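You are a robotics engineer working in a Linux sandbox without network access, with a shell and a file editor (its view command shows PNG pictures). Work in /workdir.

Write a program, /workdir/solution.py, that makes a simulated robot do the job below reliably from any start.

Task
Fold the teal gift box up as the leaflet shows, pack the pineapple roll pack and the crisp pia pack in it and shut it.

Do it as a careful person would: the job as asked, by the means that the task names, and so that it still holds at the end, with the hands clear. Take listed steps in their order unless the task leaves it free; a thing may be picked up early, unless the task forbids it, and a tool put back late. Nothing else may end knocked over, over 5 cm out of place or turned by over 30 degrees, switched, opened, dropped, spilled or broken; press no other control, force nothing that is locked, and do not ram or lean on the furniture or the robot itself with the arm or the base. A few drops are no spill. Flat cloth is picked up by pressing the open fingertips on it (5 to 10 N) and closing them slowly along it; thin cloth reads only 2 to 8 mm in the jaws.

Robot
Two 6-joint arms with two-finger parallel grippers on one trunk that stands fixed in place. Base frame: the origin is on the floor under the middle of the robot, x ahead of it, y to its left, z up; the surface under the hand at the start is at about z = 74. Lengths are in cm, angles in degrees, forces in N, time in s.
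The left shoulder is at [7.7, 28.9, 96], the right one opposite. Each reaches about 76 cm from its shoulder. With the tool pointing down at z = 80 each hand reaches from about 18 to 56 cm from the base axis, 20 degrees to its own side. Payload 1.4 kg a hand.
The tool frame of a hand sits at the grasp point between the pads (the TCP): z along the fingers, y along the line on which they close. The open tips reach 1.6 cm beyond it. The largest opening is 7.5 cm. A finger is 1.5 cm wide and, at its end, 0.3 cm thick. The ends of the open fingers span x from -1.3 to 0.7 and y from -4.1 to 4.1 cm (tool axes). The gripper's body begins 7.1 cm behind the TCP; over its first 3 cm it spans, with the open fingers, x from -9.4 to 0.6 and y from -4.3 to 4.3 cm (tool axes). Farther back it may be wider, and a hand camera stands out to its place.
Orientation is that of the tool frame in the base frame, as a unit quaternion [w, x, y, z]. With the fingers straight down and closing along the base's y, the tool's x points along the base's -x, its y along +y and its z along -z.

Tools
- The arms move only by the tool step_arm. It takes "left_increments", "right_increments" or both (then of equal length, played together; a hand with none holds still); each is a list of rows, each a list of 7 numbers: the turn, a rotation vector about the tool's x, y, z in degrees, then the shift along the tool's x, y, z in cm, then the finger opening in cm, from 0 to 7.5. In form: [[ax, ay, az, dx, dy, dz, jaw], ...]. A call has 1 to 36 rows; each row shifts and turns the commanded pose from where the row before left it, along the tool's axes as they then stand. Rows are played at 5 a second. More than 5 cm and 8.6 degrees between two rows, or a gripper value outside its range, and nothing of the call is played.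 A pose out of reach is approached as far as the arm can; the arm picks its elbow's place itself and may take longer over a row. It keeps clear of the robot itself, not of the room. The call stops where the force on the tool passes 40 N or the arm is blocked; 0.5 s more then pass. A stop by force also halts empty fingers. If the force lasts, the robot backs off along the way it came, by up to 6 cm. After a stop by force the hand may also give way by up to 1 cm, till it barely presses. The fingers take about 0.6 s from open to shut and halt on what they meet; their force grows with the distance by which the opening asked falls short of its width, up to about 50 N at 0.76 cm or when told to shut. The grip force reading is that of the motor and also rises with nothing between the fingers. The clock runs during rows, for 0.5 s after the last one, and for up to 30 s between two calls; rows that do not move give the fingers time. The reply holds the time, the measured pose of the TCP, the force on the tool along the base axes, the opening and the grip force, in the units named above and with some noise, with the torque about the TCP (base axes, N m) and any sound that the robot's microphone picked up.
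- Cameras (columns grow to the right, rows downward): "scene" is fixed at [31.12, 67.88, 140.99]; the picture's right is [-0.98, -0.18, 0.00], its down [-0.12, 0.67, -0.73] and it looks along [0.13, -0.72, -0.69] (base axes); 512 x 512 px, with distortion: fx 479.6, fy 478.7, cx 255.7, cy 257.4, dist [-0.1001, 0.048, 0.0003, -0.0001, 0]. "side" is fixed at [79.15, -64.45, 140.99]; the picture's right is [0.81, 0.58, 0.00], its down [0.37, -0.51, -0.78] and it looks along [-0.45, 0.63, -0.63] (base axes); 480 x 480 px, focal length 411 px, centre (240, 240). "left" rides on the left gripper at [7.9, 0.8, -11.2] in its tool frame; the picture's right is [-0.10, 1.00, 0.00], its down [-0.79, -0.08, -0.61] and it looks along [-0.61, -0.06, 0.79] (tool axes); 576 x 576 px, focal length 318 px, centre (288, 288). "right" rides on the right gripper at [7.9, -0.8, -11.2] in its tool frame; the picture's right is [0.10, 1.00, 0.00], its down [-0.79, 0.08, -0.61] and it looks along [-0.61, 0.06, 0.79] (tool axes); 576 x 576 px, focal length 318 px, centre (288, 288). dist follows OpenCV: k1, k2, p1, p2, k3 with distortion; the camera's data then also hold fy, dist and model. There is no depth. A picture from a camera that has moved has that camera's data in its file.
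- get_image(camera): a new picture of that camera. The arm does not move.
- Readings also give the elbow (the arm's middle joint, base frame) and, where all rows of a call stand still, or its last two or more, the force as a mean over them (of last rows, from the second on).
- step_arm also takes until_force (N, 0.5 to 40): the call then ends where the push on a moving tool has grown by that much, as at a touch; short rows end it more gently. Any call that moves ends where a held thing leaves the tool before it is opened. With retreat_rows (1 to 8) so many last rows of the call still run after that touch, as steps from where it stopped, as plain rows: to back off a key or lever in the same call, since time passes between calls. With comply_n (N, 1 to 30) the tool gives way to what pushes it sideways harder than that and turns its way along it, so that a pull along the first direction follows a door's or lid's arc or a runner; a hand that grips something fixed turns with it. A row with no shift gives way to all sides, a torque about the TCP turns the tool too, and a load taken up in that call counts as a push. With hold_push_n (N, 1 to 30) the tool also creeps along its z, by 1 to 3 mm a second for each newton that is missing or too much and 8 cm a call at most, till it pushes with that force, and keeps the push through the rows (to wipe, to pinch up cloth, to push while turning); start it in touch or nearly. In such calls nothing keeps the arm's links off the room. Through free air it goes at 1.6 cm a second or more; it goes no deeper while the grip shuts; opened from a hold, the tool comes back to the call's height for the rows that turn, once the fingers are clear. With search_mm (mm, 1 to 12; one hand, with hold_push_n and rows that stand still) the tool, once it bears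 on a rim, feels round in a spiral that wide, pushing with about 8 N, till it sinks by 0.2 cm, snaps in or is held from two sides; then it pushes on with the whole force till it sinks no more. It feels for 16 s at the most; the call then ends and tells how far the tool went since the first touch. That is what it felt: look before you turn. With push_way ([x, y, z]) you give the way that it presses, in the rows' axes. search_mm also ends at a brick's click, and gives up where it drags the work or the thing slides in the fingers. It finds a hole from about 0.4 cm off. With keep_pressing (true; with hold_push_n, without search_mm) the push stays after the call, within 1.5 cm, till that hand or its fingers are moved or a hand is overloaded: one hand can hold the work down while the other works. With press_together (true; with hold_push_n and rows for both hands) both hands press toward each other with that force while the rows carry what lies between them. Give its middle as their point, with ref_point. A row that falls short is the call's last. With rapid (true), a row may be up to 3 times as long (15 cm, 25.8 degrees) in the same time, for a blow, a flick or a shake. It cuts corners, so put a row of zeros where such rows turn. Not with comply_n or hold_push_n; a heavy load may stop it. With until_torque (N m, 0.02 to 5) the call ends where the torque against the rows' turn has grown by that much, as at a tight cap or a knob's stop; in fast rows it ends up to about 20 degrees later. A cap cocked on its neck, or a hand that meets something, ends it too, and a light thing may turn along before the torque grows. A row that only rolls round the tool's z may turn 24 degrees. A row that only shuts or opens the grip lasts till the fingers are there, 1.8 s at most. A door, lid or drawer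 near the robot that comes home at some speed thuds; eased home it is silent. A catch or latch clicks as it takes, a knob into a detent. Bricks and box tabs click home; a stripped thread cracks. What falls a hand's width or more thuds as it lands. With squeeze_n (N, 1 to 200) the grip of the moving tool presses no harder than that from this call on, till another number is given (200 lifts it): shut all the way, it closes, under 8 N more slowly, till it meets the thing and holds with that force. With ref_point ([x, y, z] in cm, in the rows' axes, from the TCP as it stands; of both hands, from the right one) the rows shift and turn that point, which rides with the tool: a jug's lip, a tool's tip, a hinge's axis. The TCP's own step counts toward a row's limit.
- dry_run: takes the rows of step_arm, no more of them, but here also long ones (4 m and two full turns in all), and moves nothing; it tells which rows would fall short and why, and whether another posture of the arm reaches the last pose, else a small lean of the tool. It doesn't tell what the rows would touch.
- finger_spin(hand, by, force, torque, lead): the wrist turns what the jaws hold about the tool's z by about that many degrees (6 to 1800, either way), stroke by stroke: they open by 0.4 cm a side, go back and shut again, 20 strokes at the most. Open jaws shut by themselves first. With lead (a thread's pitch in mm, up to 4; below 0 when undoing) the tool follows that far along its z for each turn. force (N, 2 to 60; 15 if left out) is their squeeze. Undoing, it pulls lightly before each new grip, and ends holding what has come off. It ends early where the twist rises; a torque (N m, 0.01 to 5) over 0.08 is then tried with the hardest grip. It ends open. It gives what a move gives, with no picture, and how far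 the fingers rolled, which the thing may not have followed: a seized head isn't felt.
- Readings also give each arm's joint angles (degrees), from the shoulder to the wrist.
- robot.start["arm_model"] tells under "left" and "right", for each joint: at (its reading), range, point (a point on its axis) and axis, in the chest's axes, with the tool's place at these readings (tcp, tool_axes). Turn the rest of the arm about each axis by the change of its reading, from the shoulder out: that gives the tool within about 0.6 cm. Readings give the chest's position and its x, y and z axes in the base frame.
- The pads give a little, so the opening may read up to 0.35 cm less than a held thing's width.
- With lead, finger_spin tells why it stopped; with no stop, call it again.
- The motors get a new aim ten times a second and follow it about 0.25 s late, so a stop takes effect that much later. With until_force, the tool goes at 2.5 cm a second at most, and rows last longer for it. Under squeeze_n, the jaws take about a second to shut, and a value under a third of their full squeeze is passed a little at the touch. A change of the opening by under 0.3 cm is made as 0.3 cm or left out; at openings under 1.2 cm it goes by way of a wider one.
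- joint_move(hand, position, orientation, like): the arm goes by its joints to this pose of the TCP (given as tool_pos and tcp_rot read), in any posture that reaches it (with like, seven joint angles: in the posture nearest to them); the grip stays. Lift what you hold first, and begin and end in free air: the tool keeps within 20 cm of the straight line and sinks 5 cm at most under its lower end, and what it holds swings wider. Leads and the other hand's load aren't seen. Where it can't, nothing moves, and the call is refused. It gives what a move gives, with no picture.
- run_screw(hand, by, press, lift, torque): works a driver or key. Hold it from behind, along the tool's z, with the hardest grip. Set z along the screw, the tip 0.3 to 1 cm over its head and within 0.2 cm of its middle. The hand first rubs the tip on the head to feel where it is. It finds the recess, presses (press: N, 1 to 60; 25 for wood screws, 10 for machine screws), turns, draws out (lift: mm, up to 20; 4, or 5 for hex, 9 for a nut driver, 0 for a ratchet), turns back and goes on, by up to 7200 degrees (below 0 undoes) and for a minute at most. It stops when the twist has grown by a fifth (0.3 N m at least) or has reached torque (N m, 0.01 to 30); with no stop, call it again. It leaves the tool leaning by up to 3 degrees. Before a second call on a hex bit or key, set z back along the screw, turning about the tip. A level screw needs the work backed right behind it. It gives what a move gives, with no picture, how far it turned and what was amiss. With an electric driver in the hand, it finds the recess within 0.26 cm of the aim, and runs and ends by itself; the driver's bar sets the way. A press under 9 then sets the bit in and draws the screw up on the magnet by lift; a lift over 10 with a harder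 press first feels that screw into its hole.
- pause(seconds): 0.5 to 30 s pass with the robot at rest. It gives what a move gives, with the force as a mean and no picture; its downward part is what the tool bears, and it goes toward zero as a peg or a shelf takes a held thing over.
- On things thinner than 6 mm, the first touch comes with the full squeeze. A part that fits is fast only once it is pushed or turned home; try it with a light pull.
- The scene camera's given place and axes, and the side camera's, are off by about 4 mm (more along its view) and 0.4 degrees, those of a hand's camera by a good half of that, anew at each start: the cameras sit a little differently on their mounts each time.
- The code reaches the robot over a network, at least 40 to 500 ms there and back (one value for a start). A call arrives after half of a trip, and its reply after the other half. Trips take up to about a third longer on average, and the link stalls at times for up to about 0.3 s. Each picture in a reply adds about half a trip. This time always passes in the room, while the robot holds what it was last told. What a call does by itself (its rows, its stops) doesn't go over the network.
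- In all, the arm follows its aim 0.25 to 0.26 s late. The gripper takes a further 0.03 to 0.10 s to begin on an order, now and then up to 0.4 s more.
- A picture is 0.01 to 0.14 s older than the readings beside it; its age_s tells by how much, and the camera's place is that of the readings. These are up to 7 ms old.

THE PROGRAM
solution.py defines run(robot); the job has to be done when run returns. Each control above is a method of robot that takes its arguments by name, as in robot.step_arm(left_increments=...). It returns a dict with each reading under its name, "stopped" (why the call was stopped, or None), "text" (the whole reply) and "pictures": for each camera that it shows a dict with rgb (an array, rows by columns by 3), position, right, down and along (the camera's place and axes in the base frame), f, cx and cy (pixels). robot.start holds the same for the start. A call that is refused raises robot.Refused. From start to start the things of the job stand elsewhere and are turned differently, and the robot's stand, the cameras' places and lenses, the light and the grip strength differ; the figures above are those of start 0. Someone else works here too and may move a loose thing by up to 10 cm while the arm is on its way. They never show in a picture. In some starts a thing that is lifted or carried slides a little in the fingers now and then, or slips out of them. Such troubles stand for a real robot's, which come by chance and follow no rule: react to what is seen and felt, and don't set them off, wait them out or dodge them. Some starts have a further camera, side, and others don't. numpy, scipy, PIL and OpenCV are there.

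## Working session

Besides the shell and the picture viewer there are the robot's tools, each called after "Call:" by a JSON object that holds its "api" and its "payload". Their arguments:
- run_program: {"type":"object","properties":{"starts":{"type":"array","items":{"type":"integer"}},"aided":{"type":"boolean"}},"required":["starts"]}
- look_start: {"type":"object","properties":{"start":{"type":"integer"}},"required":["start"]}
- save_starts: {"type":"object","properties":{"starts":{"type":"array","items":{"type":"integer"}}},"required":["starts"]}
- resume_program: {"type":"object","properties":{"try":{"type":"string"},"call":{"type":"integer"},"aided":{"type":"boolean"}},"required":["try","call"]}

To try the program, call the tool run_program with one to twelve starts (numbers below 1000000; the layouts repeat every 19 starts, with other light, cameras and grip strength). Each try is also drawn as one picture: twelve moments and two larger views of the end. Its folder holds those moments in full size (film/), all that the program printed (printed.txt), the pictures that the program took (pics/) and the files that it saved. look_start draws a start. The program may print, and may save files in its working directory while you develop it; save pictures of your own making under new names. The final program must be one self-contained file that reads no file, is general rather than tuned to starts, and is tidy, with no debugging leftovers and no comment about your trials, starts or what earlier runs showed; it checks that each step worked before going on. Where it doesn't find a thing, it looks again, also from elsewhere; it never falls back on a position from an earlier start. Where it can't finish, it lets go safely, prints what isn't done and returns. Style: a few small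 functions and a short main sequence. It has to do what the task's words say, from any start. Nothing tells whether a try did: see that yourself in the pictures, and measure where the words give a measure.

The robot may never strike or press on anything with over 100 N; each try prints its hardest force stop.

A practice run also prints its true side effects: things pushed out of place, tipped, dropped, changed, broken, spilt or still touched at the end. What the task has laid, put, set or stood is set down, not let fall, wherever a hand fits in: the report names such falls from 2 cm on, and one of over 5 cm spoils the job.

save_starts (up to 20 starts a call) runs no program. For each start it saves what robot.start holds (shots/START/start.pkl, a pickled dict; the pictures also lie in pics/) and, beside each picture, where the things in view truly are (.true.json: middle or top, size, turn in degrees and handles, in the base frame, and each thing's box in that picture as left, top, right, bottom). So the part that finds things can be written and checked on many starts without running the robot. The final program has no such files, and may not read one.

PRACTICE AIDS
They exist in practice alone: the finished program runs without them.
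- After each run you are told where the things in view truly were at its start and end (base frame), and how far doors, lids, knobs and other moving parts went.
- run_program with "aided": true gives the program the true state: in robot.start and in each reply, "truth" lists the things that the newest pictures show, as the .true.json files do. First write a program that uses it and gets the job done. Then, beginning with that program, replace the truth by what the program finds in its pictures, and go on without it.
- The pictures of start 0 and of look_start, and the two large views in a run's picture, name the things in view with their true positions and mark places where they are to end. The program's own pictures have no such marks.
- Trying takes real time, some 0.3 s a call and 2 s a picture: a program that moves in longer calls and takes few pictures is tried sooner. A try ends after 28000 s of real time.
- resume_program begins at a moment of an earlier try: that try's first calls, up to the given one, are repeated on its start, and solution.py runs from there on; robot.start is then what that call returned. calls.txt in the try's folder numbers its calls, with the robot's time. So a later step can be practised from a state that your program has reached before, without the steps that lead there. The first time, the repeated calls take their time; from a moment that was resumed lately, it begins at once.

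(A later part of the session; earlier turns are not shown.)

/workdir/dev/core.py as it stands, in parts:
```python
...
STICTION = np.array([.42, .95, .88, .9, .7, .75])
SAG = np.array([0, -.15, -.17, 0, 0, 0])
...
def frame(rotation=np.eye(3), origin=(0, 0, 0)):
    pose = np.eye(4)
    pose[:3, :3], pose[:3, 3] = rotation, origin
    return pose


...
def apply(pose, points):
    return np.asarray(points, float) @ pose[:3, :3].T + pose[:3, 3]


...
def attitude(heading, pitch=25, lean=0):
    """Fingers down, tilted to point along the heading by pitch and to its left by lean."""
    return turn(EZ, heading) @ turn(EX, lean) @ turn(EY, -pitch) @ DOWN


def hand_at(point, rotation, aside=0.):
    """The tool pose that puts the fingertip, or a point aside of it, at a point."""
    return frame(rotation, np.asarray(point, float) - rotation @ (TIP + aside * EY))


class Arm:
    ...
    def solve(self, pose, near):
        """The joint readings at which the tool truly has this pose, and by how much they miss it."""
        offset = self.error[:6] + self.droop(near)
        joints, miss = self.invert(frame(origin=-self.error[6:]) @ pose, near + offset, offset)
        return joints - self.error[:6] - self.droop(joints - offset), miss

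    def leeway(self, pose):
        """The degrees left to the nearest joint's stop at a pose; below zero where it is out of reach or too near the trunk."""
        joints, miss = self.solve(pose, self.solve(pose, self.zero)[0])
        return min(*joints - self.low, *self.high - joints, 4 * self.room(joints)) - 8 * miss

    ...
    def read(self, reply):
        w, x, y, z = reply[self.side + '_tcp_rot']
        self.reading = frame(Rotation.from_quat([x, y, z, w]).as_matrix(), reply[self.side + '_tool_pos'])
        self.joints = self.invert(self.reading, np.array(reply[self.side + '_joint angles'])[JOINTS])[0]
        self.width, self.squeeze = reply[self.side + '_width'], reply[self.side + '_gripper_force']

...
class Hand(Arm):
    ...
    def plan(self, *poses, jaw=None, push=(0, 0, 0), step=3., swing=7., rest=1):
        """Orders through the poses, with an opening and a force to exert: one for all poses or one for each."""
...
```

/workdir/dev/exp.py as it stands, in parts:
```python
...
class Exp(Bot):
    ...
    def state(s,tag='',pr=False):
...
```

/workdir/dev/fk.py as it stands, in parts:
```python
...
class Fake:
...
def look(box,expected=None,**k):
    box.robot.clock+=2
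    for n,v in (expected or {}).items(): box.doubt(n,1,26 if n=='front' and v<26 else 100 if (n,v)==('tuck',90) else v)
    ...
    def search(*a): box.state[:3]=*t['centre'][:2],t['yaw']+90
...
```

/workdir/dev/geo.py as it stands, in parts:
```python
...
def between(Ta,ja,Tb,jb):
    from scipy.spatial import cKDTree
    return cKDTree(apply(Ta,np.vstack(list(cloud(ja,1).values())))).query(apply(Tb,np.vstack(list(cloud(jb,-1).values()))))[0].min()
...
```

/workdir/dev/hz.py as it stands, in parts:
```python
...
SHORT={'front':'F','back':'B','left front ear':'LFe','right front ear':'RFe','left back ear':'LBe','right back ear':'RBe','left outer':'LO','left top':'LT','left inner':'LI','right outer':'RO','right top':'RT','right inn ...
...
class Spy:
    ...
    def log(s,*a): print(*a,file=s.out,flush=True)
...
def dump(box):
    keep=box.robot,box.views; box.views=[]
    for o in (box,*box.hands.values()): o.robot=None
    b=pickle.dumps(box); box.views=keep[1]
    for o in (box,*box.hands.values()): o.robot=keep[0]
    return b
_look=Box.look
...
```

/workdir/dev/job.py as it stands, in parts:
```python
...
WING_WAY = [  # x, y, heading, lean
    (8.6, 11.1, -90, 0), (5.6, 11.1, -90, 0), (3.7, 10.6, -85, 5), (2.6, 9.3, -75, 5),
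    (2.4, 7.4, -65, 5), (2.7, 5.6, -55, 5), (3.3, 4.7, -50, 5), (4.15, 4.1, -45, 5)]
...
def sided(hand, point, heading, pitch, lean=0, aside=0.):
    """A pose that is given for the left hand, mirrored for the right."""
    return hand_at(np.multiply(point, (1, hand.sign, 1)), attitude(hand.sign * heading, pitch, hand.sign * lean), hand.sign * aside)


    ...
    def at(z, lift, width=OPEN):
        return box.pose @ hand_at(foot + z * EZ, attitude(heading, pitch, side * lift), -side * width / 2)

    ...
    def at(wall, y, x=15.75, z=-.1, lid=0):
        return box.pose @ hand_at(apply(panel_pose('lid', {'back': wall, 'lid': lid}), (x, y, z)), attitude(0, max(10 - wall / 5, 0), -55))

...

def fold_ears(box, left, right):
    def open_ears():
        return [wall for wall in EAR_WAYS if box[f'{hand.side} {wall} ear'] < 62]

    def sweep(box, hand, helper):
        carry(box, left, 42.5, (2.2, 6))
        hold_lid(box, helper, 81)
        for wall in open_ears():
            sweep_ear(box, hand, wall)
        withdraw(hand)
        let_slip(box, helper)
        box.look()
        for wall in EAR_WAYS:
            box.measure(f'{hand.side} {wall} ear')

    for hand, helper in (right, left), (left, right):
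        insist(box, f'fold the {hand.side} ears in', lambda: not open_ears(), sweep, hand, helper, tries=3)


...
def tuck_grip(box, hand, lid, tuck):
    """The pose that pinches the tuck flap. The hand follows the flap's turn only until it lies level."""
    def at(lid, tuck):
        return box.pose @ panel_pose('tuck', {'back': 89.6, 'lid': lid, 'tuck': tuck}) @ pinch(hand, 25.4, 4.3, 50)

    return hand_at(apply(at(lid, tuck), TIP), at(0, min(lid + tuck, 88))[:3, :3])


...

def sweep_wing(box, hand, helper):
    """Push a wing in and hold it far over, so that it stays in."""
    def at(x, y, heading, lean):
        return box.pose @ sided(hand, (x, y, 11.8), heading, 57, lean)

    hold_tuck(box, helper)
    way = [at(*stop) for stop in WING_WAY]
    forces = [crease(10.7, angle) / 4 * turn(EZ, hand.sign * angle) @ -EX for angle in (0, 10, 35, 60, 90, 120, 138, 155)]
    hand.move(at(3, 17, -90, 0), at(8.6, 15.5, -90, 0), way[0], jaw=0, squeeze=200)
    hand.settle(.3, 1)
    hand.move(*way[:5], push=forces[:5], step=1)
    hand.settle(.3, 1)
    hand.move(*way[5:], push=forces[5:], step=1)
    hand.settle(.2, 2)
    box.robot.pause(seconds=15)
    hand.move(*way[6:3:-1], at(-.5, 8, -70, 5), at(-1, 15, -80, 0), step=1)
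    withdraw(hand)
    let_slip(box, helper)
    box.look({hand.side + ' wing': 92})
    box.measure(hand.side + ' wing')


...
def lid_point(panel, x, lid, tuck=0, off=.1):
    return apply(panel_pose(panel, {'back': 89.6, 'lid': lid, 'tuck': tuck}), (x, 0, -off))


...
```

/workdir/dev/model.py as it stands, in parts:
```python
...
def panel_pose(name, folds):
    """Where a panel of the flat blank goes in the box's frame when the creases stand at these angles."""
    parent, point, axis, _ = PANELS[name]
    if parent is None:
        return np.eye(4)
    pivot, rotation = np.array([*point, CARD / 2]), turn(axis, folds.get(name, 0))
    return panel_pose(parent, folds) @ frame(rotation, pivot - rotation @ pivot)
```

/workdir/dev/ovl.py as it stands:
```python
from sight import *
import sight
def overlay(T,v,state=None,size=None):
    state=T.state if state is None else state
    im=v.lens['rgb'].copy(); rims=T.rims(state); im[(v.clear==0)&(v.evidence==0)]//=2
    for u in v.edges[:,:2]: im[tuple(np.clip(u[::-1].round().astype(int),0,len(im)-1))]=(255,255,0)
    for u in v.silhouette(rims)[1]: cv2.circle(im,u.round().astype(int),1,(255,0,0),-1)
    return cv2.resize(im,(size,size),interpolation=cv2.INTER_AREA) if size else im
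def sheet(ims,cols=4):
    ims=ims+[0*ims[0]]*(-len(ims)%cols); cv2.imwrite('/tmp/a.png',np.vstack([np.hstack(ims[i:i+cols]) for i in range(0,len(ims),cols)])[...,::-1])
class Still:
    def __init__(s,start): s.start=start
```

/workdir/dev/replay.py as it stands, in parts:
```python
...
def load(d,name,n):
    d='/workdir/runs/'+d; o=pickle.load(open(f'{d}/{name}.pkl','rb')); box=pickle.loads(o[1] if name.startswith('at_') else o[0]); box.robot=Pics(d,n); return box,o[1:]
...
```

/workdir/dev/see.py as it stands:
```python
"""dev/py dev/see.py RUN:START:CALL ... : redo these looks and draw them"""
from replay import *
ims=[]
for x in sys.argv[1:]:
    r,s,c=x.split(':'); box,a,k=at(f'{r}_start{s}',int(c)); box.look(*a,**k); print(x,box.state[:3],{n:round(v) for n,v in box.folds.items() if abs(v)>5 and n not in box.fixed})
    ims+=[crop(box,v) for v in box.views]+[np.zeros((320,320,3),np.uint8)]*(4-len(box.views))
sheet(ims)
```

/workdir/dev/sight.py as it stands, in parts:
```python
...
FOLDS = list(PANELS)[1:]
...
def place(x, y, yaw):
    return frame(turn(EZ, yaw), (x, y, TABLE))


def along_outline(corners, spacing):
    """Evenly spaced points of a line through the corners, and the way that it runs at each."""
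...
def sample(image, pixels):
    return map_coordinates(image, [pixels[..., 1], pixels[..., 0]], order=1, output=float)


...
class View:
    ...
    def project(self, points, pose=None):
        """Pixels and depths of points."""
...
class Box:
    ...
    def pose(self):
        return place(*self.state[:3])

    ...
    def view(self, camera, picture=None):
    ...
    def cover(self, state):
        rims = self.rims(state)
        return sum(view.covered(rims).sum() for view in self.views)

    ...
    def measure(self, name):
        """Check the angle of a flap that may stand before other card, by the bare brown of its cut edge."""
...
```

```bash
cd /workdir; cat dev/ll; dev/ll 111 3 604 647 | cut -c1-170 | grep -v '^#'; echo; dev/ll 111 12 620 655 | cut -c1-170| grep -v '^#'; echo;  dev/ll 111 4 617 629 | cut -c1-170| grep -v '^#'; dev/py dev/see.py 111:3:623 111:4:629
```

```text
#!/bin/bash
# dev/ll RUN START FROM TO: calls
awk -v a=$3 -v b=$4 '{n=$1; if($1=="!") n=$2; sub(/^#/,"",n); if(n ~ /^[0-9]+$/) c=n+0; if(c>=a&&c<=b) print}' /workdir/runs/$1_start$2/log.txt | sed -E 's/\[ +/[/g; s/ +\]/]/g; s/ +/ /g; s/ [a-z_<]*>/ /; s/\.( |\])/\1/g; s/-0( |\])/0\1/g; s/^ ([0-9]+) [0-9.]+ /\1 /' | cut -c1-210
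604 guide_tuck:598 L at [5.1 -0.2 18.6] err [-0.3 -0.2 0.4] w 6.78/0 F [-7 1 -1] gap 1.0
605 guide_tuck:599 L at [5.7 0.3 18.2] err [0.2 0.3 0.1] w 6.78/0 F [-9 1 -2] gap 0.9
606 guide_tuck:599 L at [5.4 -0.1 18.1] err [0 -0.1 0] w 6.78/0 F [-7 2 -2] gap 0.9
607 guide_tuck:600 L at [5.2 -0.1 16.9] err [-0.1 -0.1 0.7] w 6.82/1 F [6 0 8] gap 2.6
608 guide_tuck:601 R at [3.7 -4.2 17.6] err [0.1 0 -0.1] w 0.22/52 F [-2 -3 0] gap 0.6
609 guide_tuck:602 R at [3.9 -4.2 17.8] err [0.2 0.1 0.1] w 1.63/0 F [-1 -2 1] gap 0.4
610 guide_tuck:603 R at [-0.3 -8.8 18] err [0 0 0.1] w 1.63/0 F [2 2 -4] gap 0.8
611 withdraw:57 R at [-12 -26 22.8] err [-0.1 -0.1 -0.2] w 7.49/0 F [-3 2 -2] gap 0.4
612 guide_tuck:609 L at [2.2 0 14.6] err [-0.6 -0.1 0.2] w 4.32/1 F [6 0 4] gap 1.5
613 guide_tuck:610 L at [3.1 -0.1 15] err [0.3 -0.1 0.6] w 4.32/2 F [0 0 3] gap 1.6
614 guide_tuck:610 L at [2.8 -0.1 14.1] err [0 -0.1 -0.3] w 4.32/1 F [1 1 6] gap 2.6
620 guide_tuck:609 L at [0.7 0.3 12.4] err [0.8 0.3 -0.1] w 4.32/1 F [4 0 4] gap 0.9
621 guide_tuck:610 L at [0.4 0.1 12.5] err [0.5 0.2 -0.1] w 4.32/1 F [4 -1 0] gap 1.7
622 guide_tuck:610 L at [0.1 0.1 12.6] err [0.3 0.1 0.1] w 4.32/2 F [-1 1 -1] gap 1.0
627 back_up:585 R at [9 -0.8 3.7] err [0 0.4 0.4] w 0.00/40 F [-6 -2 1] gap 0.8
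628 back_up:586 R at [5.8 -1.4 2.9] err [-0.2 -0.2 -0.4] w 0.00/40 F [8 1 -1] gap 1.0
633 guide_tuck:609 L at [-0.5 0.1 11.1] err [1.3 0.1 0.9] w 4.32/2 F [2 0 3] gap 1.6
634 guide_tuck:610 L at [-0.7 0.1 11] err [1.2 0.1 0.8] w 4.32/2 F [-1 2 7] gap 4.4
635 guide_tuck:610 L at [-0.7 0 11] err [1.1 0 0.7] w 4.32/2 F [0 2 9] gap 5.6
640 back_off:73 L at [0.6 -0.5 11.6] err [0.5 -0.2 0.7] w 5.79/0 F [0 0 1] gap 0.6
641 back_off:73 L at [-0.4 3 15.5] err [0.4 0.1 0.3] w 7.30/0 F [1 -3 -1] gap 0.6
642 withdraw:57 L at [-6.6 23.1 22.9] err [-0.3 0 -0.1] w 7.30/0 F [-3 -1 -2] gap 0.7
643 back_off:76 L at [-6.6 23.1 22.9] err [-0.3 0 -0.1] w 7.30/0 F [-3 -2 -3] gap 0.7
644 back_off:73 R at [7.5 -1.3 2.9] err [0.1 -0.1 -0.1] w 1.50/0 F [-1 0 0] gap 0.3
645 back_off:73 R at [8.4 -4.5 7.7] err [0.2 -0.4 0.2] w 3.01/0 F [-1 -1 -2] gap 1.4
646 withdraw:57 R at [-7.9 -26.9 23] err [0 0 0] w 7.46/0 F [3 0 2] gap 0.7
647 back_off:76 R at [-7.9 -26.9 23] err [0 0 0] w 7.46/0 F [2 0 2] gap 0.7

620 guide_tuck:598 L at [4.8 -0.2 18.4] err [-0.1 -0.2 0.5] w 6.78/0 F [-8 1 -1] gap 0.9
621 guide_tuck:599 L at [5.1 0.2 17.9] err [0.2 0.2 0] w 6.78/0 F [-6 1 -1] gap 0.7
622 guide_tuck:599 L at [5 -0.1 18] err [0.1 -0.1 0] w 6.78/0 F [4 0 0] gap 0.5
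623 guide_tuck:600 L at [4.2 -0.5 16.6] err [-0.7 -0.5 0.7] w 6.80/1 F [4 0 8] gap 2.9
624 guide_tuck:601 R at [3.5 -4.3 17.6] err [-0.1 0 -0.1] w 0.22/59 F [-4 -2 -1] gap 0.8
625 guide_tuck:602 R at [3.6 -4.4 17.7] err [0 0 0.1] w 1.63/1 F [-2 0 0] gap 0.6
626 guide_tuck:603 R at [-0.3 -9.1 17.7] err [0.1 -0.1 -0.1] w 1.62/0 F [1 2 -3] gap 1.0
627 withdraw:57 R at [-11.5 -27.3 22.9] err [-0.1 -0.2 -0.1] w 7.50/0 F [-3 3 -2] gap 0.5
628 guide_tuck:609 L at [2.7 -0.3 14.8] err [-0.1 -0.3 0.4] w 4.30/2 F [5 -2 4] gap 1.6
629 guide_tuck:610 L at [2.8 0.1 14.6] err [0 0.1 0.2] w 4.30/1 F [-7 -1 3] gap 2.6
630 guide_tuck:610 L at [2.6 0 14.6] err [-0.2 -0.1 0.2] w 4.30/2 F [-7 0 2] gap 2.6
636 guide_tuck:609 L at [-0.4 0.2 12.2] err [-0.2 0.2 -0.3] w 4.30/1 F [3 0 3] gap 0.6
637 guide_tuck:610 L at [-0.4 0.2 12.3] err [-0.2 0.2 -0.3] w 4.30/1 F [3 0 3] gap 0.6
638 guide_tuck:610 L at [-0.1 0 12.5] err [0.1 0 0] w 4.30/1 F [-4 1 2] gap 0.9
643 back_up:585 R at [9.3 -0.8 4.4] err [0.3 0.4 1.1] w 0.00/43 F [-1 -1 1] gap 1.5
644 back_up:586 R at [6.3 -1.3 3.2] err [0.4 -0.1 -0.1] w 0.00/42 F [9 1 0] gap 1.2
649 guide_tuck:609 L at [-1.9 0 10.2] err [0 0 0] w 4.30/2 F [2 0 3] gap 0.8
654 guide_tuck:609 L at [-2.8 0.1 8.1] err [0.2 0.1 0.1] w 4.30/2 F [-2 0 4] gap 1.5

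617 guide_tuck:598 L at [4.4 0 18.3] err [-0.5 0 0.3] w 6.79/0 F [-7 3 -1] gap 1.0
618 guide_tuck:599 L at [4.7 0.2 17.3] err [-0.2 0.2 -0.7] w 6.79/0 F [-7 1 0] gap 0.7
619 guide_tuck:599 L at [3.6 0.3 17.1] err [-1.3 0.4 -0.8] w 6.79/0 F [-7 2 -1] gap 0.9
620 guide_tuck:600 L at [3.4 0.3 15.5] err [-1.4 0.4 -0.4] w 6.82/1 F [-7 2 3] gap 2.7
621 guide_tuck:601 R at [3.6 -4.5 17.4] err [0.3 -0.1 -0.2] w 0.22/55 F [-1 0 1] gap 0.8
622 guide_tuck:602 R at [3.7 -4.5 17.5] err [0.4 -0.1 -0.2] w 1.61/0 F [-2 -1 1] gap 0.7
623 guide_tuck:603 R at [-0.7 -8.9 17.9] err [-0.1 0.1 0] w 1.61/0 F [1 2 -4] gap 0.8
624 withdraw:57 R at [-9.6 -25.9 22.8] err [-0.3 0 -0.2] w 7.44/0 F [-3 3 -2] gap 0.6
625 guide_tuck:609 L at [3.7 0.5 13.3] err [1 0.4 -1.1] w 5.21/53 F [0 -1 3] gap 1.3
626 guide_tuck:610 L at [3.5 0.5 13.5] err [0.7 0.4 -0.9] w 5.21/54 F [5 -1 4] gap 1.7
627 guide_tuck:610 L at [1.7 0.1 13.3] err [-1.1 0.2 -1.1] w 5.21/53 F [1 -1 0] gap 1.2
111:3:623 [42.84  1.9   3.93] {'lid': 20, 'tuck': 114, 'left wing': 94, 'right wing': 94}
111:4:629 [ 38.05   0.5  -11.51] {'lid': -33, 'tuck': 117, 'left wing': 95, 'right wing': 97}
```

View /tmp/a.png

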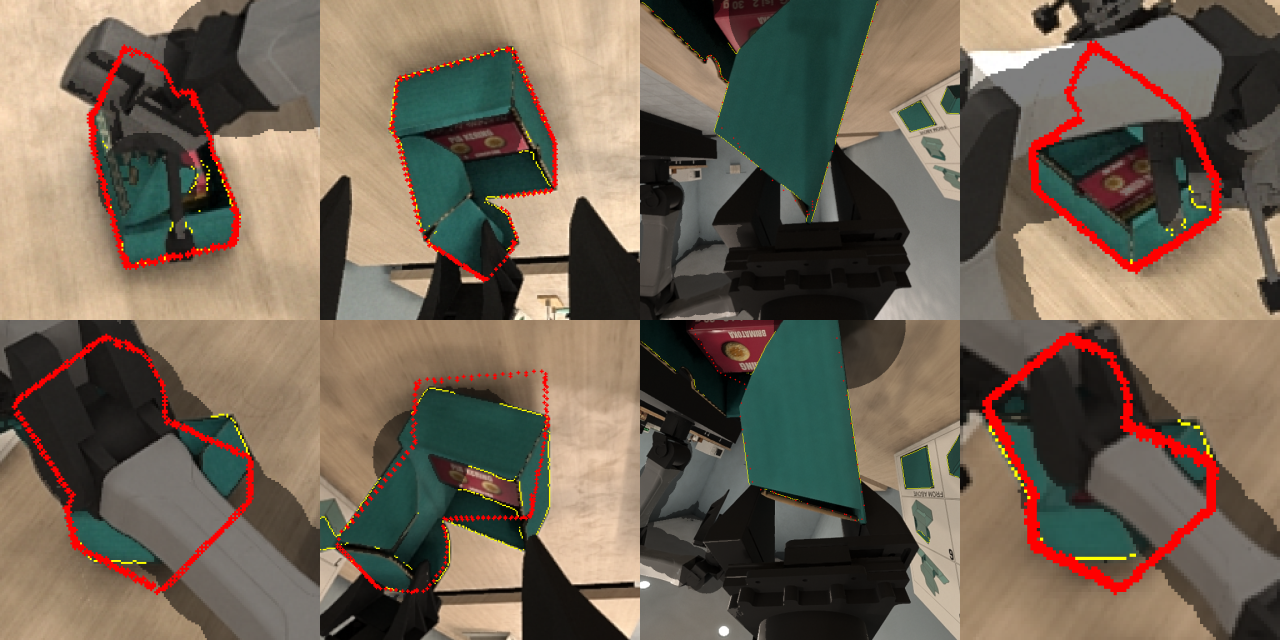

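```bash
cd /workdir; cat > dev/kload.py <<'EOF'
import pickle,numpy as np
def kin(run):
    f=open(f'/workdir/runs/{run}/kin.pkl','rb'); o=[]
    while True:
        try: o.append(pickle.load(f))
        except EOFError: return o
EOF
cat > /tmp/k.py <<'EOF'
from kload import *
from core import *
np.set_printoptions(precision=1,suppress=True,linewidth=220)
for run,a,b in ('111_start3',612,635),('111_start4',617,620):
    for n,side,c,aim,q,drag,trim,push,rows in kin(run):
        if a<=n<=b and side=='left': print(n,'aim',aim,'miss',aim-q,'drag',drag,'trim',trim)
np.set_printoptions(precision=2)
for run in '111_start4 111_start18 111_start12 111_start15 111_start10 111_start3 105_start0 105_start2 105_start7'.split():
    K=[k for k in kin(run) if ('withdraw' in k[2] or 'survey' in k[2])]
    o=[]
    for side in 'left','right':
        E=np.array([(k[3]+k[5]+k[6]+SAG-k[4])*np.sign(k[5]) for k in K if k[1]==side]); S=np.array([abs(k[5])>.99*STICTION for k in K if k[1]==side])
        o.append(np.array([np.median(E[S[:,j],j]) for j in range(6)]))
    print(run,*o)
EOF
dev/py /tmp/k.py; dev/py dev/see.py 111:3:636 111:18:646
```

```text
612 aim [ 19.8  51.3  59.1  59.5  33.1 -50.7] miss [ 0.   0.  -0.2 -1.   1.1 -1.2] drag [ 0.4 -0.9  0.9 -0.9  0.7  0.8] trim [ 0.  0. -0.  0.  0.  0.]
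613 aim [ 19.8  51.3  59.1  59.5  33.1 -50.7] miss [-0.   0.2  1.3 -0.5 -0.4 -0.2] drag [ 0.4 -0.9 -0.9 -0.9  0.7 -0.8] trim [ 0.   0.  -0.1 -1.   1.1 -0.5]
614 aim [ 19.8  51.3  59.1  59.5  33.1 -50.7] miss [-0.1 -0.2 -0.3  0.6  0.1  0.1] drag [ 0.4  0.9  0.9 -0.9 -0.7 -0.8] trim [ 0.   0.1  0.4 -1.5  0.9 -0.5]
620 aim [ 24.6  28.3 101.3  18.4  43.8 -49.8] miss [ 0.4 -0.2  0.2  1.  -1.1  0.2] drag [ 0.4 -0.9  0.9 -0.9  0.7  0.5] trim [ 0.   0.   0.  -0.1  0.  -0. ]
621 aim [ 24.6  28.3 101.3  18.4  43.8 -49.8] miss [ 0.1  0.  -0.1  0.9 -1.   0.1] drag [ 0.4 -0.9  0.9  0.9 -0.7  0.5] trim [ 0.4 -0.2  0.2  0.3 -0.4 -0. ]
622 aim [ 24.6  28.3 101.3  18.4  43.8 -49.8] miss [ 0.1  0.1  0.3 -0.2 -0.6  0.1] drag [ 0.4 -0.9 -0.9  0.9 -0.7  0.5] trim [ 0.4 -0.2  0.2  1.2 -1.4 -0. ]
633 aim [ 30.8  16.7 129.9 -13.6  54.3 -52.4] miss [ 0.4  0.5  0.6  1.1 -1.6  0.7] drag [ 0.4 -0.9  0.9 -0.9  0.7 -0.8] trim [ 0. -0.  0.  0. -0. -0.]
634 aim [ 30.8  16.7 129.9 -13.6  54.3 -52.4] miss [ 0.3  0.4  0.4  1.2 -1.4  0.6] drag [ 0.4  0.9  0.9  0.9 -0.7  0.8] trim [ 0.4  0.2  0.6  0.4 -0.7  0.3]
635 aim [ 30.8  16.7 129.9 -13.6  54.3 -52.4] miss [ 0.3  0.3  0.4  1.3 -1.3  0.4] drag [ 0.4  0.9  0.9  0.9 -0.7  0.8] trim [ 0.7  0.6  1.1  1.7 -2.   0.9]
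617 aim [ 21.6  65.7  22.   80.4  35.3 -54.1] miss [-0.3  4.  -6.8  2.9 -0.6  0.5] drag [ 0.4  0.9 -0.9 -0.9  0.1  0.8] trim [ 0.  0. -0.  0. -0.  0.]
618 aim [ 21.6  65.7  22.   80.4  35.3 -54.1] miss [ 0.3  1.9 -5.3  2.8  0.3 -0.8] drag [-0.4  0.9 -0.9  0.9 -0.7  0.8] trim [-0.1  3.  -3.   1.2 -0.2  0.5]
619 aim [ 21.6  65.7  22.   80.4  35.3 -54.1] miss [-0.1  1.6 -4.9 -0.4  0.1  0.4] drag [ 0.4  0.9 -0.9  0.9  0.7 -0.8] trim [ 0.   3.  -3.   3.9 -0.1  0.2]
620 aim [ 21.7  68.   22.   80.2  35.3 -55.6] miss [-0.3  1.7 -4.2 -1.1 -0.5 -0.1] drag [ 0.4  0.9 -0.9 -0.3  0.7 -0.8] trim [ 0.   0.4 -0.4  0.5 -0.   0. ]
111_start4 [0.44 0.71 1.04 0.72 0.95 0.62] [0.37 0.81 0.82 0.56 0.77 0.59]
111_start18 [0.34 0.8  1.01 0.87 0.87 0.77] [0.4  0.87 1.25 0.96 0.83 0.47]
111_start12 [0.27 0.76 0.86 0.85 0.66 0.71] [0.4  0.73 1.04 0.67 0.97 0.71]
111_start15 [0.31 0.72 0.97 0.86 0.69 0.69] [0.27 0.72 0.98 0.8  0.8  0.37]
111_start10 [0.4  0.75 0.88 0.85 0.84 0.76] [0.36 0.7  1.04 0.7  0.78 0.51]
111_start3 [0.17 0.66 1.09 0.77 0.95 0.72] [0.42 0.76 0.92 0.76 0.62 0.49]
105_start0 [0.29 0.54 0.86 0.82 0.71 0.65] [0.32 0.79 1.13 0.71 0.59 0.53]
105_start2 [0.38 0.7  0.84 0.71 0.8  0.58] [0.18 0.85 1.14 0.68 0.84 0.52]
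105_start7 [0.24 0.76 1.01 0.66 0.76 0.53] [0.44 0.85 1.05 0.82 0.6  0.4 ]
111:3:636 [41.03  2.13  1.82] {'lid': 33, 'tuck': 125, 'left wing': 94, 'right wing': 94}
111:18:646 [41.34  0.3  -5.06] {'lid': 52, 'tuck': 113, 'left wing': 96, 'right wing': 96}
```

View /tmp/a.png

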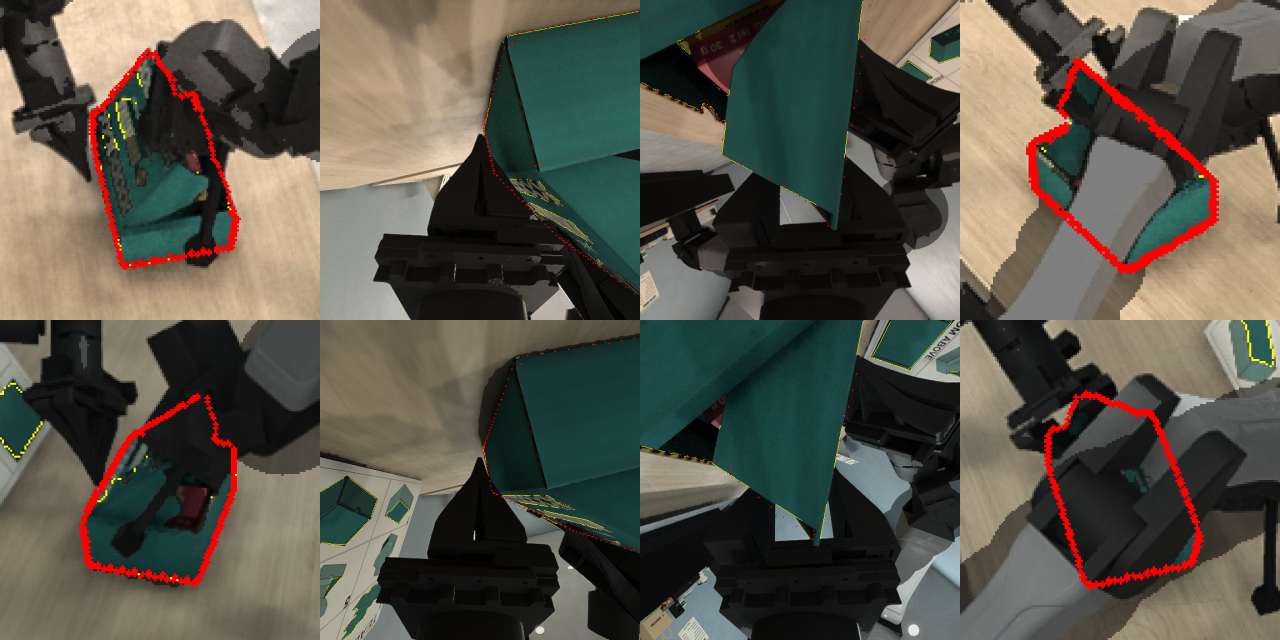

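```bash
cd /workdir
cat dev/replay.py; cat > /tmp/m.py <<'EOF'
import replay,re,sys
from job import *
from multiprocessing import Pool
def scores(self,name,angles):
    points, ways = along_outline(np.array([(x, y, CARD / 2) for x, y in PANELS[name][3]]), .4)
    across = points[:, None] + np.cross(ways, EZ)[:, None] * np.array([.8, .3, .15, 0, -.15, -.3])[:, None]
    def brown(view, angle):
        pixels = view.project(apply(self.pose @ panel_pose(name, {**self.folds, name: angle}), across))[0]
        tint = sample(view.red, pixels) / np.maximum(sample(view.green, pixels), 1)
        return np.clip(tint[:, 1:].max(1) - tint[:, 0] - .06, 0, .2) @ (sample(view.evidence, pixels[:, 0]) > .5)
    return np.array([sum(brown(v,a) for v in self.views) for a in angles])
def one(run,line):
    n=int(line.split()[0][1:]); box,a,k=replay.at(run,n); box.look(*a,**k); A=np.arange(0,136,9); s=scores(box,'tuck',A); i=box.names.index('tuck'); c=[]
    for t in A: st=box.state.copy(); st[i]=t; c.append(box.cover(st))
    c=np.array(c)-max(c); g=lambda k:(re.search(k+r'=(\S+)',line) or ['','-'])[1]
    return f"{run[4:]} {n} lid {g('lid')} tk {g('tk')} | brown {A[s.argmax()]} {s.max():.1f} med {np.median(s):.1f} | cover {A[c.argmax()]} "+' '.join(f'{v:.0f}' for v in c[6:])
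J=[(f'111_start{s}',l) for s in (3,15,12,4) for l in open(f'/workdir/runs/111_start{s}/log.txt').read().split('== close_box')[1].split('\n') if l.startswith('#')]
for r in Pool(2).starmap(one,J): print(r)
EOF
time dev/py /tmp/m.py
```

```text
"""offline: a robot that serves a run's pictures from a given picture number on"""
import pickle,json,glob,sys
from job import *
from ovl import overlay,sheet
np.set_printoptions(precision=2,suppress=True,linewidth=220)
class Pics:
    def __init__(s,d,n): s.d,s.n=d,n
    def get_image(s,camera):
        f=next(f for f in sorted(glob.glob(f'{s.d}/pics/*_{camera}.png'),key=lambda f:int(f.split('/')[-1].split('_')[0])) if int(f.split('/')[-1].split('_')[0])>=s.n)
        s.n=int(f.split('/')[-1].split('_')[0])+1; p=json.load(open(f[:-3]+'json')); p['rgb']=cv2.imread(f)[...,::-1].copy(); return {'pictures':{camera:p}}
def load(d,name,n):
    d='/workdir/runs/'+d; o=pickle.load(open(f'{d}/{name}.pkl','rb')); box=pickle.loads(o[1] if name.startswith('at_') else o[0]); box.robot=Pics(d,n); return box,o[1:]
def picno(d,call):
    d='/workdir/runs/'+d; G=[int(l.split()[0]) for l in open(d+'/calls.txt') if 'get_image' in l]; P=sorted(int(f.split('/')[-1].split('_')[0]) for f in glob.glob(d+'/pics/*.png'))
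    return P[G.index(call)-len(G)]
def at(d,call):
    box,(a,k)=load(d,f'pre{call}',picno(d,call)); return box,a,k
def crop(box,v,size=320,r=17,state=None):
    im=overlay(box,v,state); m,z=v.project(apply(box.pose,(0,0,6))); r=int(min(r*v.lens['f']/z,len(im)//2)); m=np.clip(m,r,len(im)-r).astype(int)
    return cv2.resize(im[m[1]-r:m[1]+r,m[0]-r:m[0]+r],(size,size),interpolation=cv2.INTER_AREA)
start3 593 lid - tk 5. | brown 117 11.1 med 4.9 | cover 9 -59 -61 -65 -64 -61 -56 -49 -42 -37 -32
start3 600 lid - tk 93?/88 | brown 90 14.4 med 4.7 | cover 117 -29 -22 -18 -14 -11 -5 -2 0 -1 -2
start3 616 lid 14/12 tk 123. | brown 117 8.1 med 2.1 | cover 135 -7 -10 -13 -14 -14 -12 -8 -3 -0 0
start3 623 lid 20. tk 114/133 | brown 117 3.7 med 0.8 | cover 135 -18 -15 -14 -13 -12 -10 -6 -1 -0 0
start3 629 lid 20/16 tk 114/134 | brown 99 2.2 med 0.2 | cover 135 -13 -12 -12 -14 -13 -11 -7 -3 -0 0
start3 636 lid 33/30 tk 125?/134 | brown 135 2.1 med 0.7 | cover 135 -38 -35 -33 -28 -22 -15 -8 -4 -1 0
start3 648 lid 17. tk 35/81 | brown 81 30.5 med 7.6 | cover 90 -24 -19 -10 -2 0 -4 -9 -13 -19 -20
start3 656 lid 14. tk 80/71 | brown 72 19.0 med 5.4 | cover 81 -11 -5 -2 0 -1 -2 -6 -7 -9 -9
start3 662 lid 8/11 tk 119/77 | brown 81 19.1 med 4.5 | cover 99 -15 -11 -7 -4 -1 0 -2 -2 -3 -3
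start3 676 lid 21. tk 109. | brown 108 11.9 med 3.4 | cover 117 -19 -20 -21 -18 -14 -9 -2 0 -1 -1
start3 682 lid 35. tk 120/123 | brown 117 9.3 med 1.1 | cover 126 -18 -19 -20 -18 -15 -12 -8 -1 0 -0
start3 689 lid 36/29 tk 120/128 | brown 126 2.0 med 0.3 | cover 135 -17 -18 -21 -16 -12 -9 -6 -0 -0 0
start3 696 lid 47/43 tk 114/131 | brown 135 1.2 med 0.1 | cover 135 -46 -41 -34 -27 -20 -13 -6 -1 -1 0
start3 703 lid 64/58 tk 120?/130 | brown 54 1.6 med 0.8 | cover 135 -22 -16 -15 -15 -13 -9 -4 -1 -0 0
start3 715 lid 35/32 tk -10/81 | brown 72 31.3 med 8.0 | cover 90 -35 -26 -13 -3 0 -5 -11 -15 -18 -19
start15 593 lid - tk 5. | brown 9 13.6 med 3.9 | cover 9 -59 -64 -65 -65 -66 -63 -61 -57 -54 -51
start15 600 lid - tk 109?/86 | brown 81 5.6 med 2.7 | cover 135 -22 -16 -13 -7 -6 -5 -4 -2 -0 0
start15 616 lid 14. tk 118. | brown 117 10.5 med 1.4 | cover 117 -9 -12 -14 -14 -13 -10 -4 0 -0 -1
start15 623 lid 23. tk 114/129 | brown 117 10.6 med 2.6 | cover 117 -8 -9 -11 -12 -11 -8 -3 0 -1 -1
start15 629 lid 23. tk 114/130 | brown 117 7.4 med 2.7 | cover 135 -11 -11 -11 -12 -11 -8 -4 -0 -1 0
start15 636 lid 41/37 tk 121?/133 | brown 135 2.6 med 0.4 | cover 135 -10 -11 -9 -7 -6 -6 -3 -1 -0 0
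start15 643 lid 63/58 tk 110/130 | brown 126 1.7 med 0.3 | cover 117 -14 -9 -11 -11 -8 -5 -1 0 -2 -2
start15 655 lid 34/31 tk -7/80 | brown 72 20.4 med 6.5 | cover 81 -12 -8 -2 0 -1 -4 -6 -10 -12 -12
start15 663 lid 36. tk 77/47 | brown 54 12.0 med 4.7 | cover 126 -1 -4 -8 -10 -11 -8 -4 -0 0 -1
start15 670 lid 18/24 tk 119/68 | brown 117 9.2 med 3.7 | cover 135 -14 -8 -8 -7 -7 -8 -6 -3 -0 0
start15 686 lid 33. tk 123?/64 | brown 63 12.9 med 2.7 | cover 72 -8 -0 0 -1 -5 -7 -8 -4 -4 -4
start15 698 lid 33. tk 66. | brown 63 23.6 med 5.1 | cover 72 -6 -1 0 -2 -4 -5 -4 -4 -6 -6
start12 609 lid - tk 5. | brown 9 16.9 med 4.4 | cover 9 -66 -67 -68 -67 -68 -67 -64 -62 -58 -55
start12 616 lid - tk 87. | brown 90 22.1 med 4.3 | cover 108 -23 -18 -14 -7 -2 -1 0 -1 -1 -1
start12 632 lid 13. tk 115. | brown 108 7.4 med 1.0 | cover 117 -10 -12 -13 -13 -12 -9 -4 0 -2 -3
start12 639 lid 33. tk 116. | brown 108 6.1 med 1.5 | cover 117 -10 -13 -14 -12 -12 -10 -6 0 -0 -1
start12 645 lid 33. tk 116/119 | brown 99 1.3 med 0.3 | cover 135 -12 -13 -12 -12 -9 -9 -6 -0 -0 0
start12 650 lid 53/50 tk 118?. | brown 126 1.2 med 0.2 | cover 117 -5 -5 -9 -7 -7 -6 -3 0 -1 -2
start12 655 lid 66. tk 112?/119 | brown 99 1.1 med 0.3 | cover 117 -4 -6 -6 -7 -7 -4 -1 0 -1 -1
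start12 660 lid 70. tk 102?. | brown 108 2.4 med 0.6 | cover 108 -7 -7 -7 -7 -4 -0 0 -1 -1 -2
start12 670 lid 107/91 tk 76/88 | brown 72 14.2 med 0.7 | cover 117 -66 -41 -9 -0 -0 -0 -0 0 -0 -0
start4 606 lid - tk 4. | brown 0 9.1 med 1.3 | cover 9 -40 -46 -46 -46 -45 -44 -41 -38 -34 -31
start4 613 lid - tk 88. | brown 117 6.9 med 0.3 | cover 135 -17 -7 -4 -2 -3 -3 -2 -1 -0 0
start4 629 lid -33/-5 tk 117/112 | brown 108 6.7 med 0.0 | cover 135 -19 -18 -19 -17 -15 -10 -5 -0 -0 0
start4 641 lid -33/0 tk 117?/53 | brown 9 0.3 med 0.1 | cover 135 -46 -34 -22 -9 -5 -6 -5 -2 -1 0
start4 657 lid -33/1 tk 117?/53 | brown 117 1.3 med 0.0 | cover 135 -50 -39 -25 -11 -5 -7 -7 -4 -1 0
real	0m19.673s
user	0m31.243s
sys	0m0.481s
```

```bash
cd /workdir; for s in 4 18 12 15 10 3; do sed -n '/== fill/,/== close_box/p' runs/111_start$s/log.txt | grep -E '^#' | grep -v _pack\  | sed -E 's/^#[0-9]+ [a-z_]*>?([a-z_]+):[0-9]+ \[ *([^]]*)\].*/\2 |/' | tr -s ' ' | tr '\n' ' '; echo; done; cat > /tmp/r.py <<'EOF'
import pickle
from job import *
from geo import between
np.set_printoptions(precision=0,suppress=True,linewidth=220)
st=pickle.load(open('/workdir/shots/4/start.pkl','rb')); L,R=Arm(st,'left'),Arm(st,'right')
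class B: pass
def q(H,p): return H.solve(p,H.solve(p,H.zero)[0])[0]
for x in 39,41,43,45:
    b=B(); b.pose=place(x,0,0)
    print(x,'pinch',np.array([H.leeway(tuck_grip(b,H,1,k)) for H,k in((L,4),(R,4),(R,45),(R,87))]),'leave',q(R,tuck_grip(b,R,1,87)@frame(origin=-6*EZ)),
      'wing',np.array([L.leeway(b.pose@sided(L,(w[0],w[1],11.8),w[2],57,w[3])) for w in WING_WAY]),'back',round(R.leeway(b.pose@sided(R,(9,1.2,3.3),-87,48,-16))))
    for y,pitch in (2.5,52),(2.5,58):
        for leans in (-20,-25,-2,17,31),(-10,-10,3,17,28),(0,0,8,18,28):
            S=[(1,88,6.8),(12,116,4.6),(35,116,4.6),(54,116,4.6),(69,114,4.6)]
            P=[b.pose@hand_at(lid_point('tuck',26.9,l,k)+y*EY,attitude(-90,pitch,a),-j/2) for (l,k,j),a in zip(S,leans)]; Q=np.array([q(L,p) for p in P])
            print('   ',pitch,leans,'J4',Q[:,2],'J5',Q[:,3],'lee',np.array([L.leeway(p) for p in P]),'gap',np.array([between(p,5,b.pose@sided(R,(6.3,-1,3.3),-87,48,-16),0) for p in P[:3]]))
EOF
dev/py /tmp/r.py
```

```text
42.6 -0.1 -2.6 | 43.1 -0.1 -3. | 43.1 0.2 -2.9 | 43.8 0.1 -3.2 | 43.9 -0.1 -3. | 44.1 0.1 -2.7 | 44.1 0.2 -3.1 | 44.2 0.2 -3.5 | 
42.9 -0.4 -2.1 | 43.6 -0.4 -2.3 | 43.5 -0.3 -2.1 | 43.9 -0.4 -1.6 | 44. -0.4 -1.7 | 44. -0.5 -1.4 | 44.2 -0.4 -1.1 | 44.2 -0.4 -1.7 | 
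41.9 2.3 2. | 42.4 2.4 2.2 | 42.4 2.6 2.1 | 42.7 2.5 2.2 | 42.7 2.5 2.2 | 42.9 2.5 2.8 | 43.2 2.6 2.7 | 43.4 2.6 2. | 
42.5 0.4 -2.8 | 43.1 0.5 -2.8 | 43.2 0.7 -2.9 | 43.6 0.5 -2.6 | 43.7 0.4 -2.8 | 43.8 0.4 -2.4 | 44.1 0.6 -2.2 | 44.1 0.5 -2.6 | 
43.5 -0.1 -1.9 | 44.2 -0. -2.1 | 44.2 0.2 -2. | 44.9 0.1 -3.5 | 44.9 0. -3.8 | 45.2 0.5 -2.9 | 45.2 0.6 -2.8 | 45.4 0.5 -3.5 | 
42. 1.6 1.5 | 42.4 1.7 1.6 | 42.4 1.8 1.9 | 42.9 1.7 2.4 | 43.2 1.7 2.9 | 43.4 1.6 3.2 | 43.5 1.6 3.5 | 43.6 1.6 2.5 | 
39 pinch [41. 41. 28. -5.] leave [ 31.  16. 168. -85.  70. -91.] wing [29. 29. 33. 41. 37. 34. 33. 34.] back 36
    52 (-20, -25, -2, 17, 31) J4 [ 65.  74. 112. 135. 148.] J5 [ 62.  59.  18. -13. -39.] lee [23. 26. 39. 33. 15.] gap [0. 0. 3.]
    52 (-10, -10, 3, 17, 28) J4 [ 78.  91. 116. 135. 146.] J5 [ 49.  39.  13. -13. -35.] lee [34. 35. 42. 33. 18.] gap [0. 0. 3.]
    52 (0, 0, 8, 18, 28) J4 [ 90. 101. 121. 136. 146.] J5 [ 36.  27.   7. -14. -35.] lee [38. 39. 44. 32. 18.] gap [1. 0. 3.]
    58 (-20, -25, -2, 17, 31) J4 [ 74.  82. 116. 138. 150.] J5 [ 53.  49.  10. -20. -47.] lee [26. 24. 34. 33. 16.] gap [0. 1. 3.]
    58 (-10, -10, 3, 17, 28) J4 [ 85.  97. 120. 138. 148.] J5 [ 40.  31.   5. -20. -43.] lee [29. 30. 36. 33. 19.] gap [0. 1. 3.]
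    58 (0, 0, 8, 18, 28) J4 [ 95. 106. 124. 138. 148.] J5 [ 29.  19.  -1. -22. -43.] lee [33. 33. 38. 32. 19.] gap [1. 0. 3.]
41 pinch [41. 41. 35. -4.] leave [ 28.  19. 164. -85.  68. -91.] wing [29. 29. 33. 41. 41. 40. 41. 42.] back 36
    52 (-20, -25, -2, 17, 31) J4 [ 54.  65. 106. 130. 144.] J5 [ 68.  64.  21. -10. -37.] lee [17. 21. 39. 41. 22.] gap [0. 0. 3.]
    52 (-10, -10, 3, 17, 28) J4 [ 70.  84. 111. 130. 142.] J5 [ 53.  43.  15. -10. -32.] lee [32. 35. 41. 41. 26.] gap [0. 0. 3.]
    52 (0, 0, 8, 18, 28) J4 [ 83.  96. 116. 131. 142.] J5 [ 39.  30.  10. -12. -32.] lee [38. 39. 43. 40. 26.] gap [1. 0. 3.]
    58 (-20, -25, -2, 17, 31) J4 [ 64.  73. 111. 133. 146.] J5 [ 58.  54.  14. -18. -44.] lee [25. 24. 33. 39. 23.] gap [0. 1. 3.]
    58 (-10, -10, 3, 17, 28) J4 [ 77.  90. 115. 133. 144.] J5 [ 45.  35.   8. -18. -40.] lee [29. 29. 35. 39. 27.] gap [0. 1. 3.]
    58 (0, 0, 8, 18, 28) J4 [ 88. 100. 119. 134. 144.] J5 [ 32.  22.   2. -19. -40.] lee [32. 33. 37. 38. 27.] gap [1. 0. 3.]
43 pinch [40. 40. 43. -3.] leave [ 26.  22. 160. -85.  65. -91.] wing [29. 29. 32. 40. 46. 44. 45. 47.] back 22
    52 (-20, -25, -2, 17, 31) J4 [ 40.  53. 100. 126. 140.] J5 [ 76.  70.  25.  -8. -34.] lee [ 9. 15. 38. 46. 30.] gap [0. 0. 3.]
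    52 (-10, -10, 3, 17, 28) J4 [ 60.  77. 105. 126. 138.] J5 [ 58.  47.  18.  -8. -30.] lee [27. 34. 40. 46. 33.] gap [0. 0. 3.]
    52 (0, 0, 8, 18, 28) J4 [ 75.  89. 110. 126. 138.] J5 [ 43.  33.  12.  -9. -30.] lee [38. 38. 43. 46. 33.] gap [1. 0. 3.]
    58 (-20, -25, -2, 17, 31) J4 [ 53.  64. 105. 128. 141.] J5 [ 65.  60.  17. -15. -40.] lee [20. 24. 32. 41. 31.] gap [0. 1. 3.]
    58 (-10, -10, 3, 17, 28) J4 [ 68.  83. 110. 128. 139.] J5 [ 49.  39.  11. -15. -36.] lee [28. 29. 34. 41. 33.] gap [0. 1. 3.]
    58 (0, 0, 8, 18, 28) J4 [ 81.  94. 114. 129. 139.] J5 [ 36.  26.   5. -16. -36.] lee [32. 32. 36. 41. 33.] gap [1. 0. 3.]
45 pinch [38. 38. 45. -2.] leave [ 24.  25. 156. -85.  64. -91.] wing [29. 29. 32. 40. 50. 49. 50. 52.] back -1
    52 (-20, -25, -2, 17, 31) J4 [ 22.  38.  94. 121. 135.] J5 [ 83.  79.  28.  -5. -31.] lee [-1.  6. 38. 46. 37.] gap [0. 0. 3.]
    52 (-10, -10, 3, 17, 28) J4 [ 48.  68. 100. 121. 133.] J5 [ 64.  51.  22.  -5. -27.] lee [21. 34. 40. 46. 39.] gap [0. 0. 3.]
    52 (0, 0, 8, 18, 28) J4 [ 67.  82. 105. 122. 133.] J5 [ 48.  37.  15.  -7. -27.] lee [37. 38. 42. 47. 39.] gap [1. 0. 3.]
    58 (-20, -25, -2, 17, 31) J4 [ 37.  52.  99. 123. 137.] J5 [ 74.  67.  21. -12. -37.] lee [11. 18. 32. 40. 35.] gap [0. 1. 3.]
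    58 (-10, -10, 3, 17, 28) J4 [ 58.  75. 104. 123. 135.] J5 [ 55.  43.  14. -12. -33.] lee [28. 29. 34. 40. 37.] gap [0. 1. 3.]
    58 (0, 0, 8, 18, 28) J4 [ 73.  87. 108. 124. 135.] J5 [ 40.  29.   8. -13. -33.] lee [31. 32. 36. 40. 37.] gap [1. 0. 3.]
```

```bash
cd /workdir; cat > /tmp/m2.py <<'EOF'
import replay,re,sys,pickle,glob
from job import *
from multiprocessing import Pool
from hz import SHORT
exec(open('/tmp/m.py').read().split('def one')[0].split('Pool\n')[1])
import sight
def one(run,line,names):
    n=int(line.split()[0][1:]); box,a,k=replay.at(run,n); import hz; hz._look(box,*a,**k); A=np.arange(-25,136,4); o=[]
    for name in names:
        m=re.search(SHORT[name]+r'=(-?\d+)\??(?:/(-?\d+)|(\.))',line)
        if not m: continue
        i=box.names.index(name); c=[]
        for t in A: st=box.state.copy(); st[i]=t; c.append(box.cover(st))
        o.append((run,n,name,box[name],int(m[2] or m[1]),scores(box,name,A),np.array(c)))
    return o
J=[]
for d in glob.glob('/workdir/runs/111_*')+glob.glob('/workdir/runs/105_*'):
    for l in open(d+'/log.txt'):
        if l.startswith('#'):
            c=l.split()[1].split('>')[-1].split(':')[0]; N={'fold_ears':[n for n in FOLDS if 'ear' in n],'sweep_wing':['left wing','right wing'],'guide_tuck':['tuck'],'close_box':['tuck']}.get(c)
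            if N: J.append((d.split('/')[-1],l,N))
R=sum(Pool(2).starmap(one,J),[]); pickle.dump(R,open('/tmp/R.pkl','wb'))
EOF
dev/py /tmp/m2.py; cat > /tmp/m3.py <<'EOF'
import pickle,numpy as np
R=pickle.load(open('/tmp/R.pkl','rb')); A=np.arange(-25,136,4); print(len(R))
print('tracker',[(r[0][2:],r[1],r[2][:9],round(r[3]),r[4]) for r in R if abs(r[3]-r[4])>10 and not(r[4]>115 and r[3]>105)])
for w in 0,.3,.6,1:
    print(w,[(r[0][2]+r[0][9:],r[1],r[2][:9],int(A[(r[5]+w*r[6]).argmax()]),r[4]) for r in R if abs(A[(r[5]+w*r[6]).argmax()]-r[4])>10 and not(r[4]>110 and A[(r[5]+w*r[6]).argmax()]>105)])
EOF
dev/py /tmp/m3.py
```

```text
79
tracker [('1_start15', 655, 'tuck', -7, 80), ('1_start15', 686, 'tuck', 123, 64), ('1_start4', 641, 'tuck', 117, 53), ('1_start4', 657, 'tuck', 117, 53), ('1_start3', 648, 'tuck', 35, 81), ('1_start3', 715, 'tuck', -10, 81), ('5_start2', 684, 'tuck', 121, 94), ('5_start2', 694, 'tuck', 115, 89)]
0 [('14', 641, 'tuck', -25, 53), ('14', 657, 'tuck', 119, 53), ('13', 696, 'tuck', 91, 131), ('110', 647, 'tuck', 87, 133), ('112', 655, 'tuck', 99, 119), ('50', 623, 'tuck', 83, 111)]
0.3 [('14', 641, 'tuck', 135, 53), ('14', 657, 'tuck', 135, 53)]
0.6 [('14', 641, 'tuck', 135, 53), ('14', 657, 'tuck', 135, 53), ('52', 694, 'tuck', 119, 89)]
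1 [('14', 641, 'tuck', 135, 53), ('14', 657, 'tuck', 135, 53), ('52', 694, 'tuck', 119, 89)]
```

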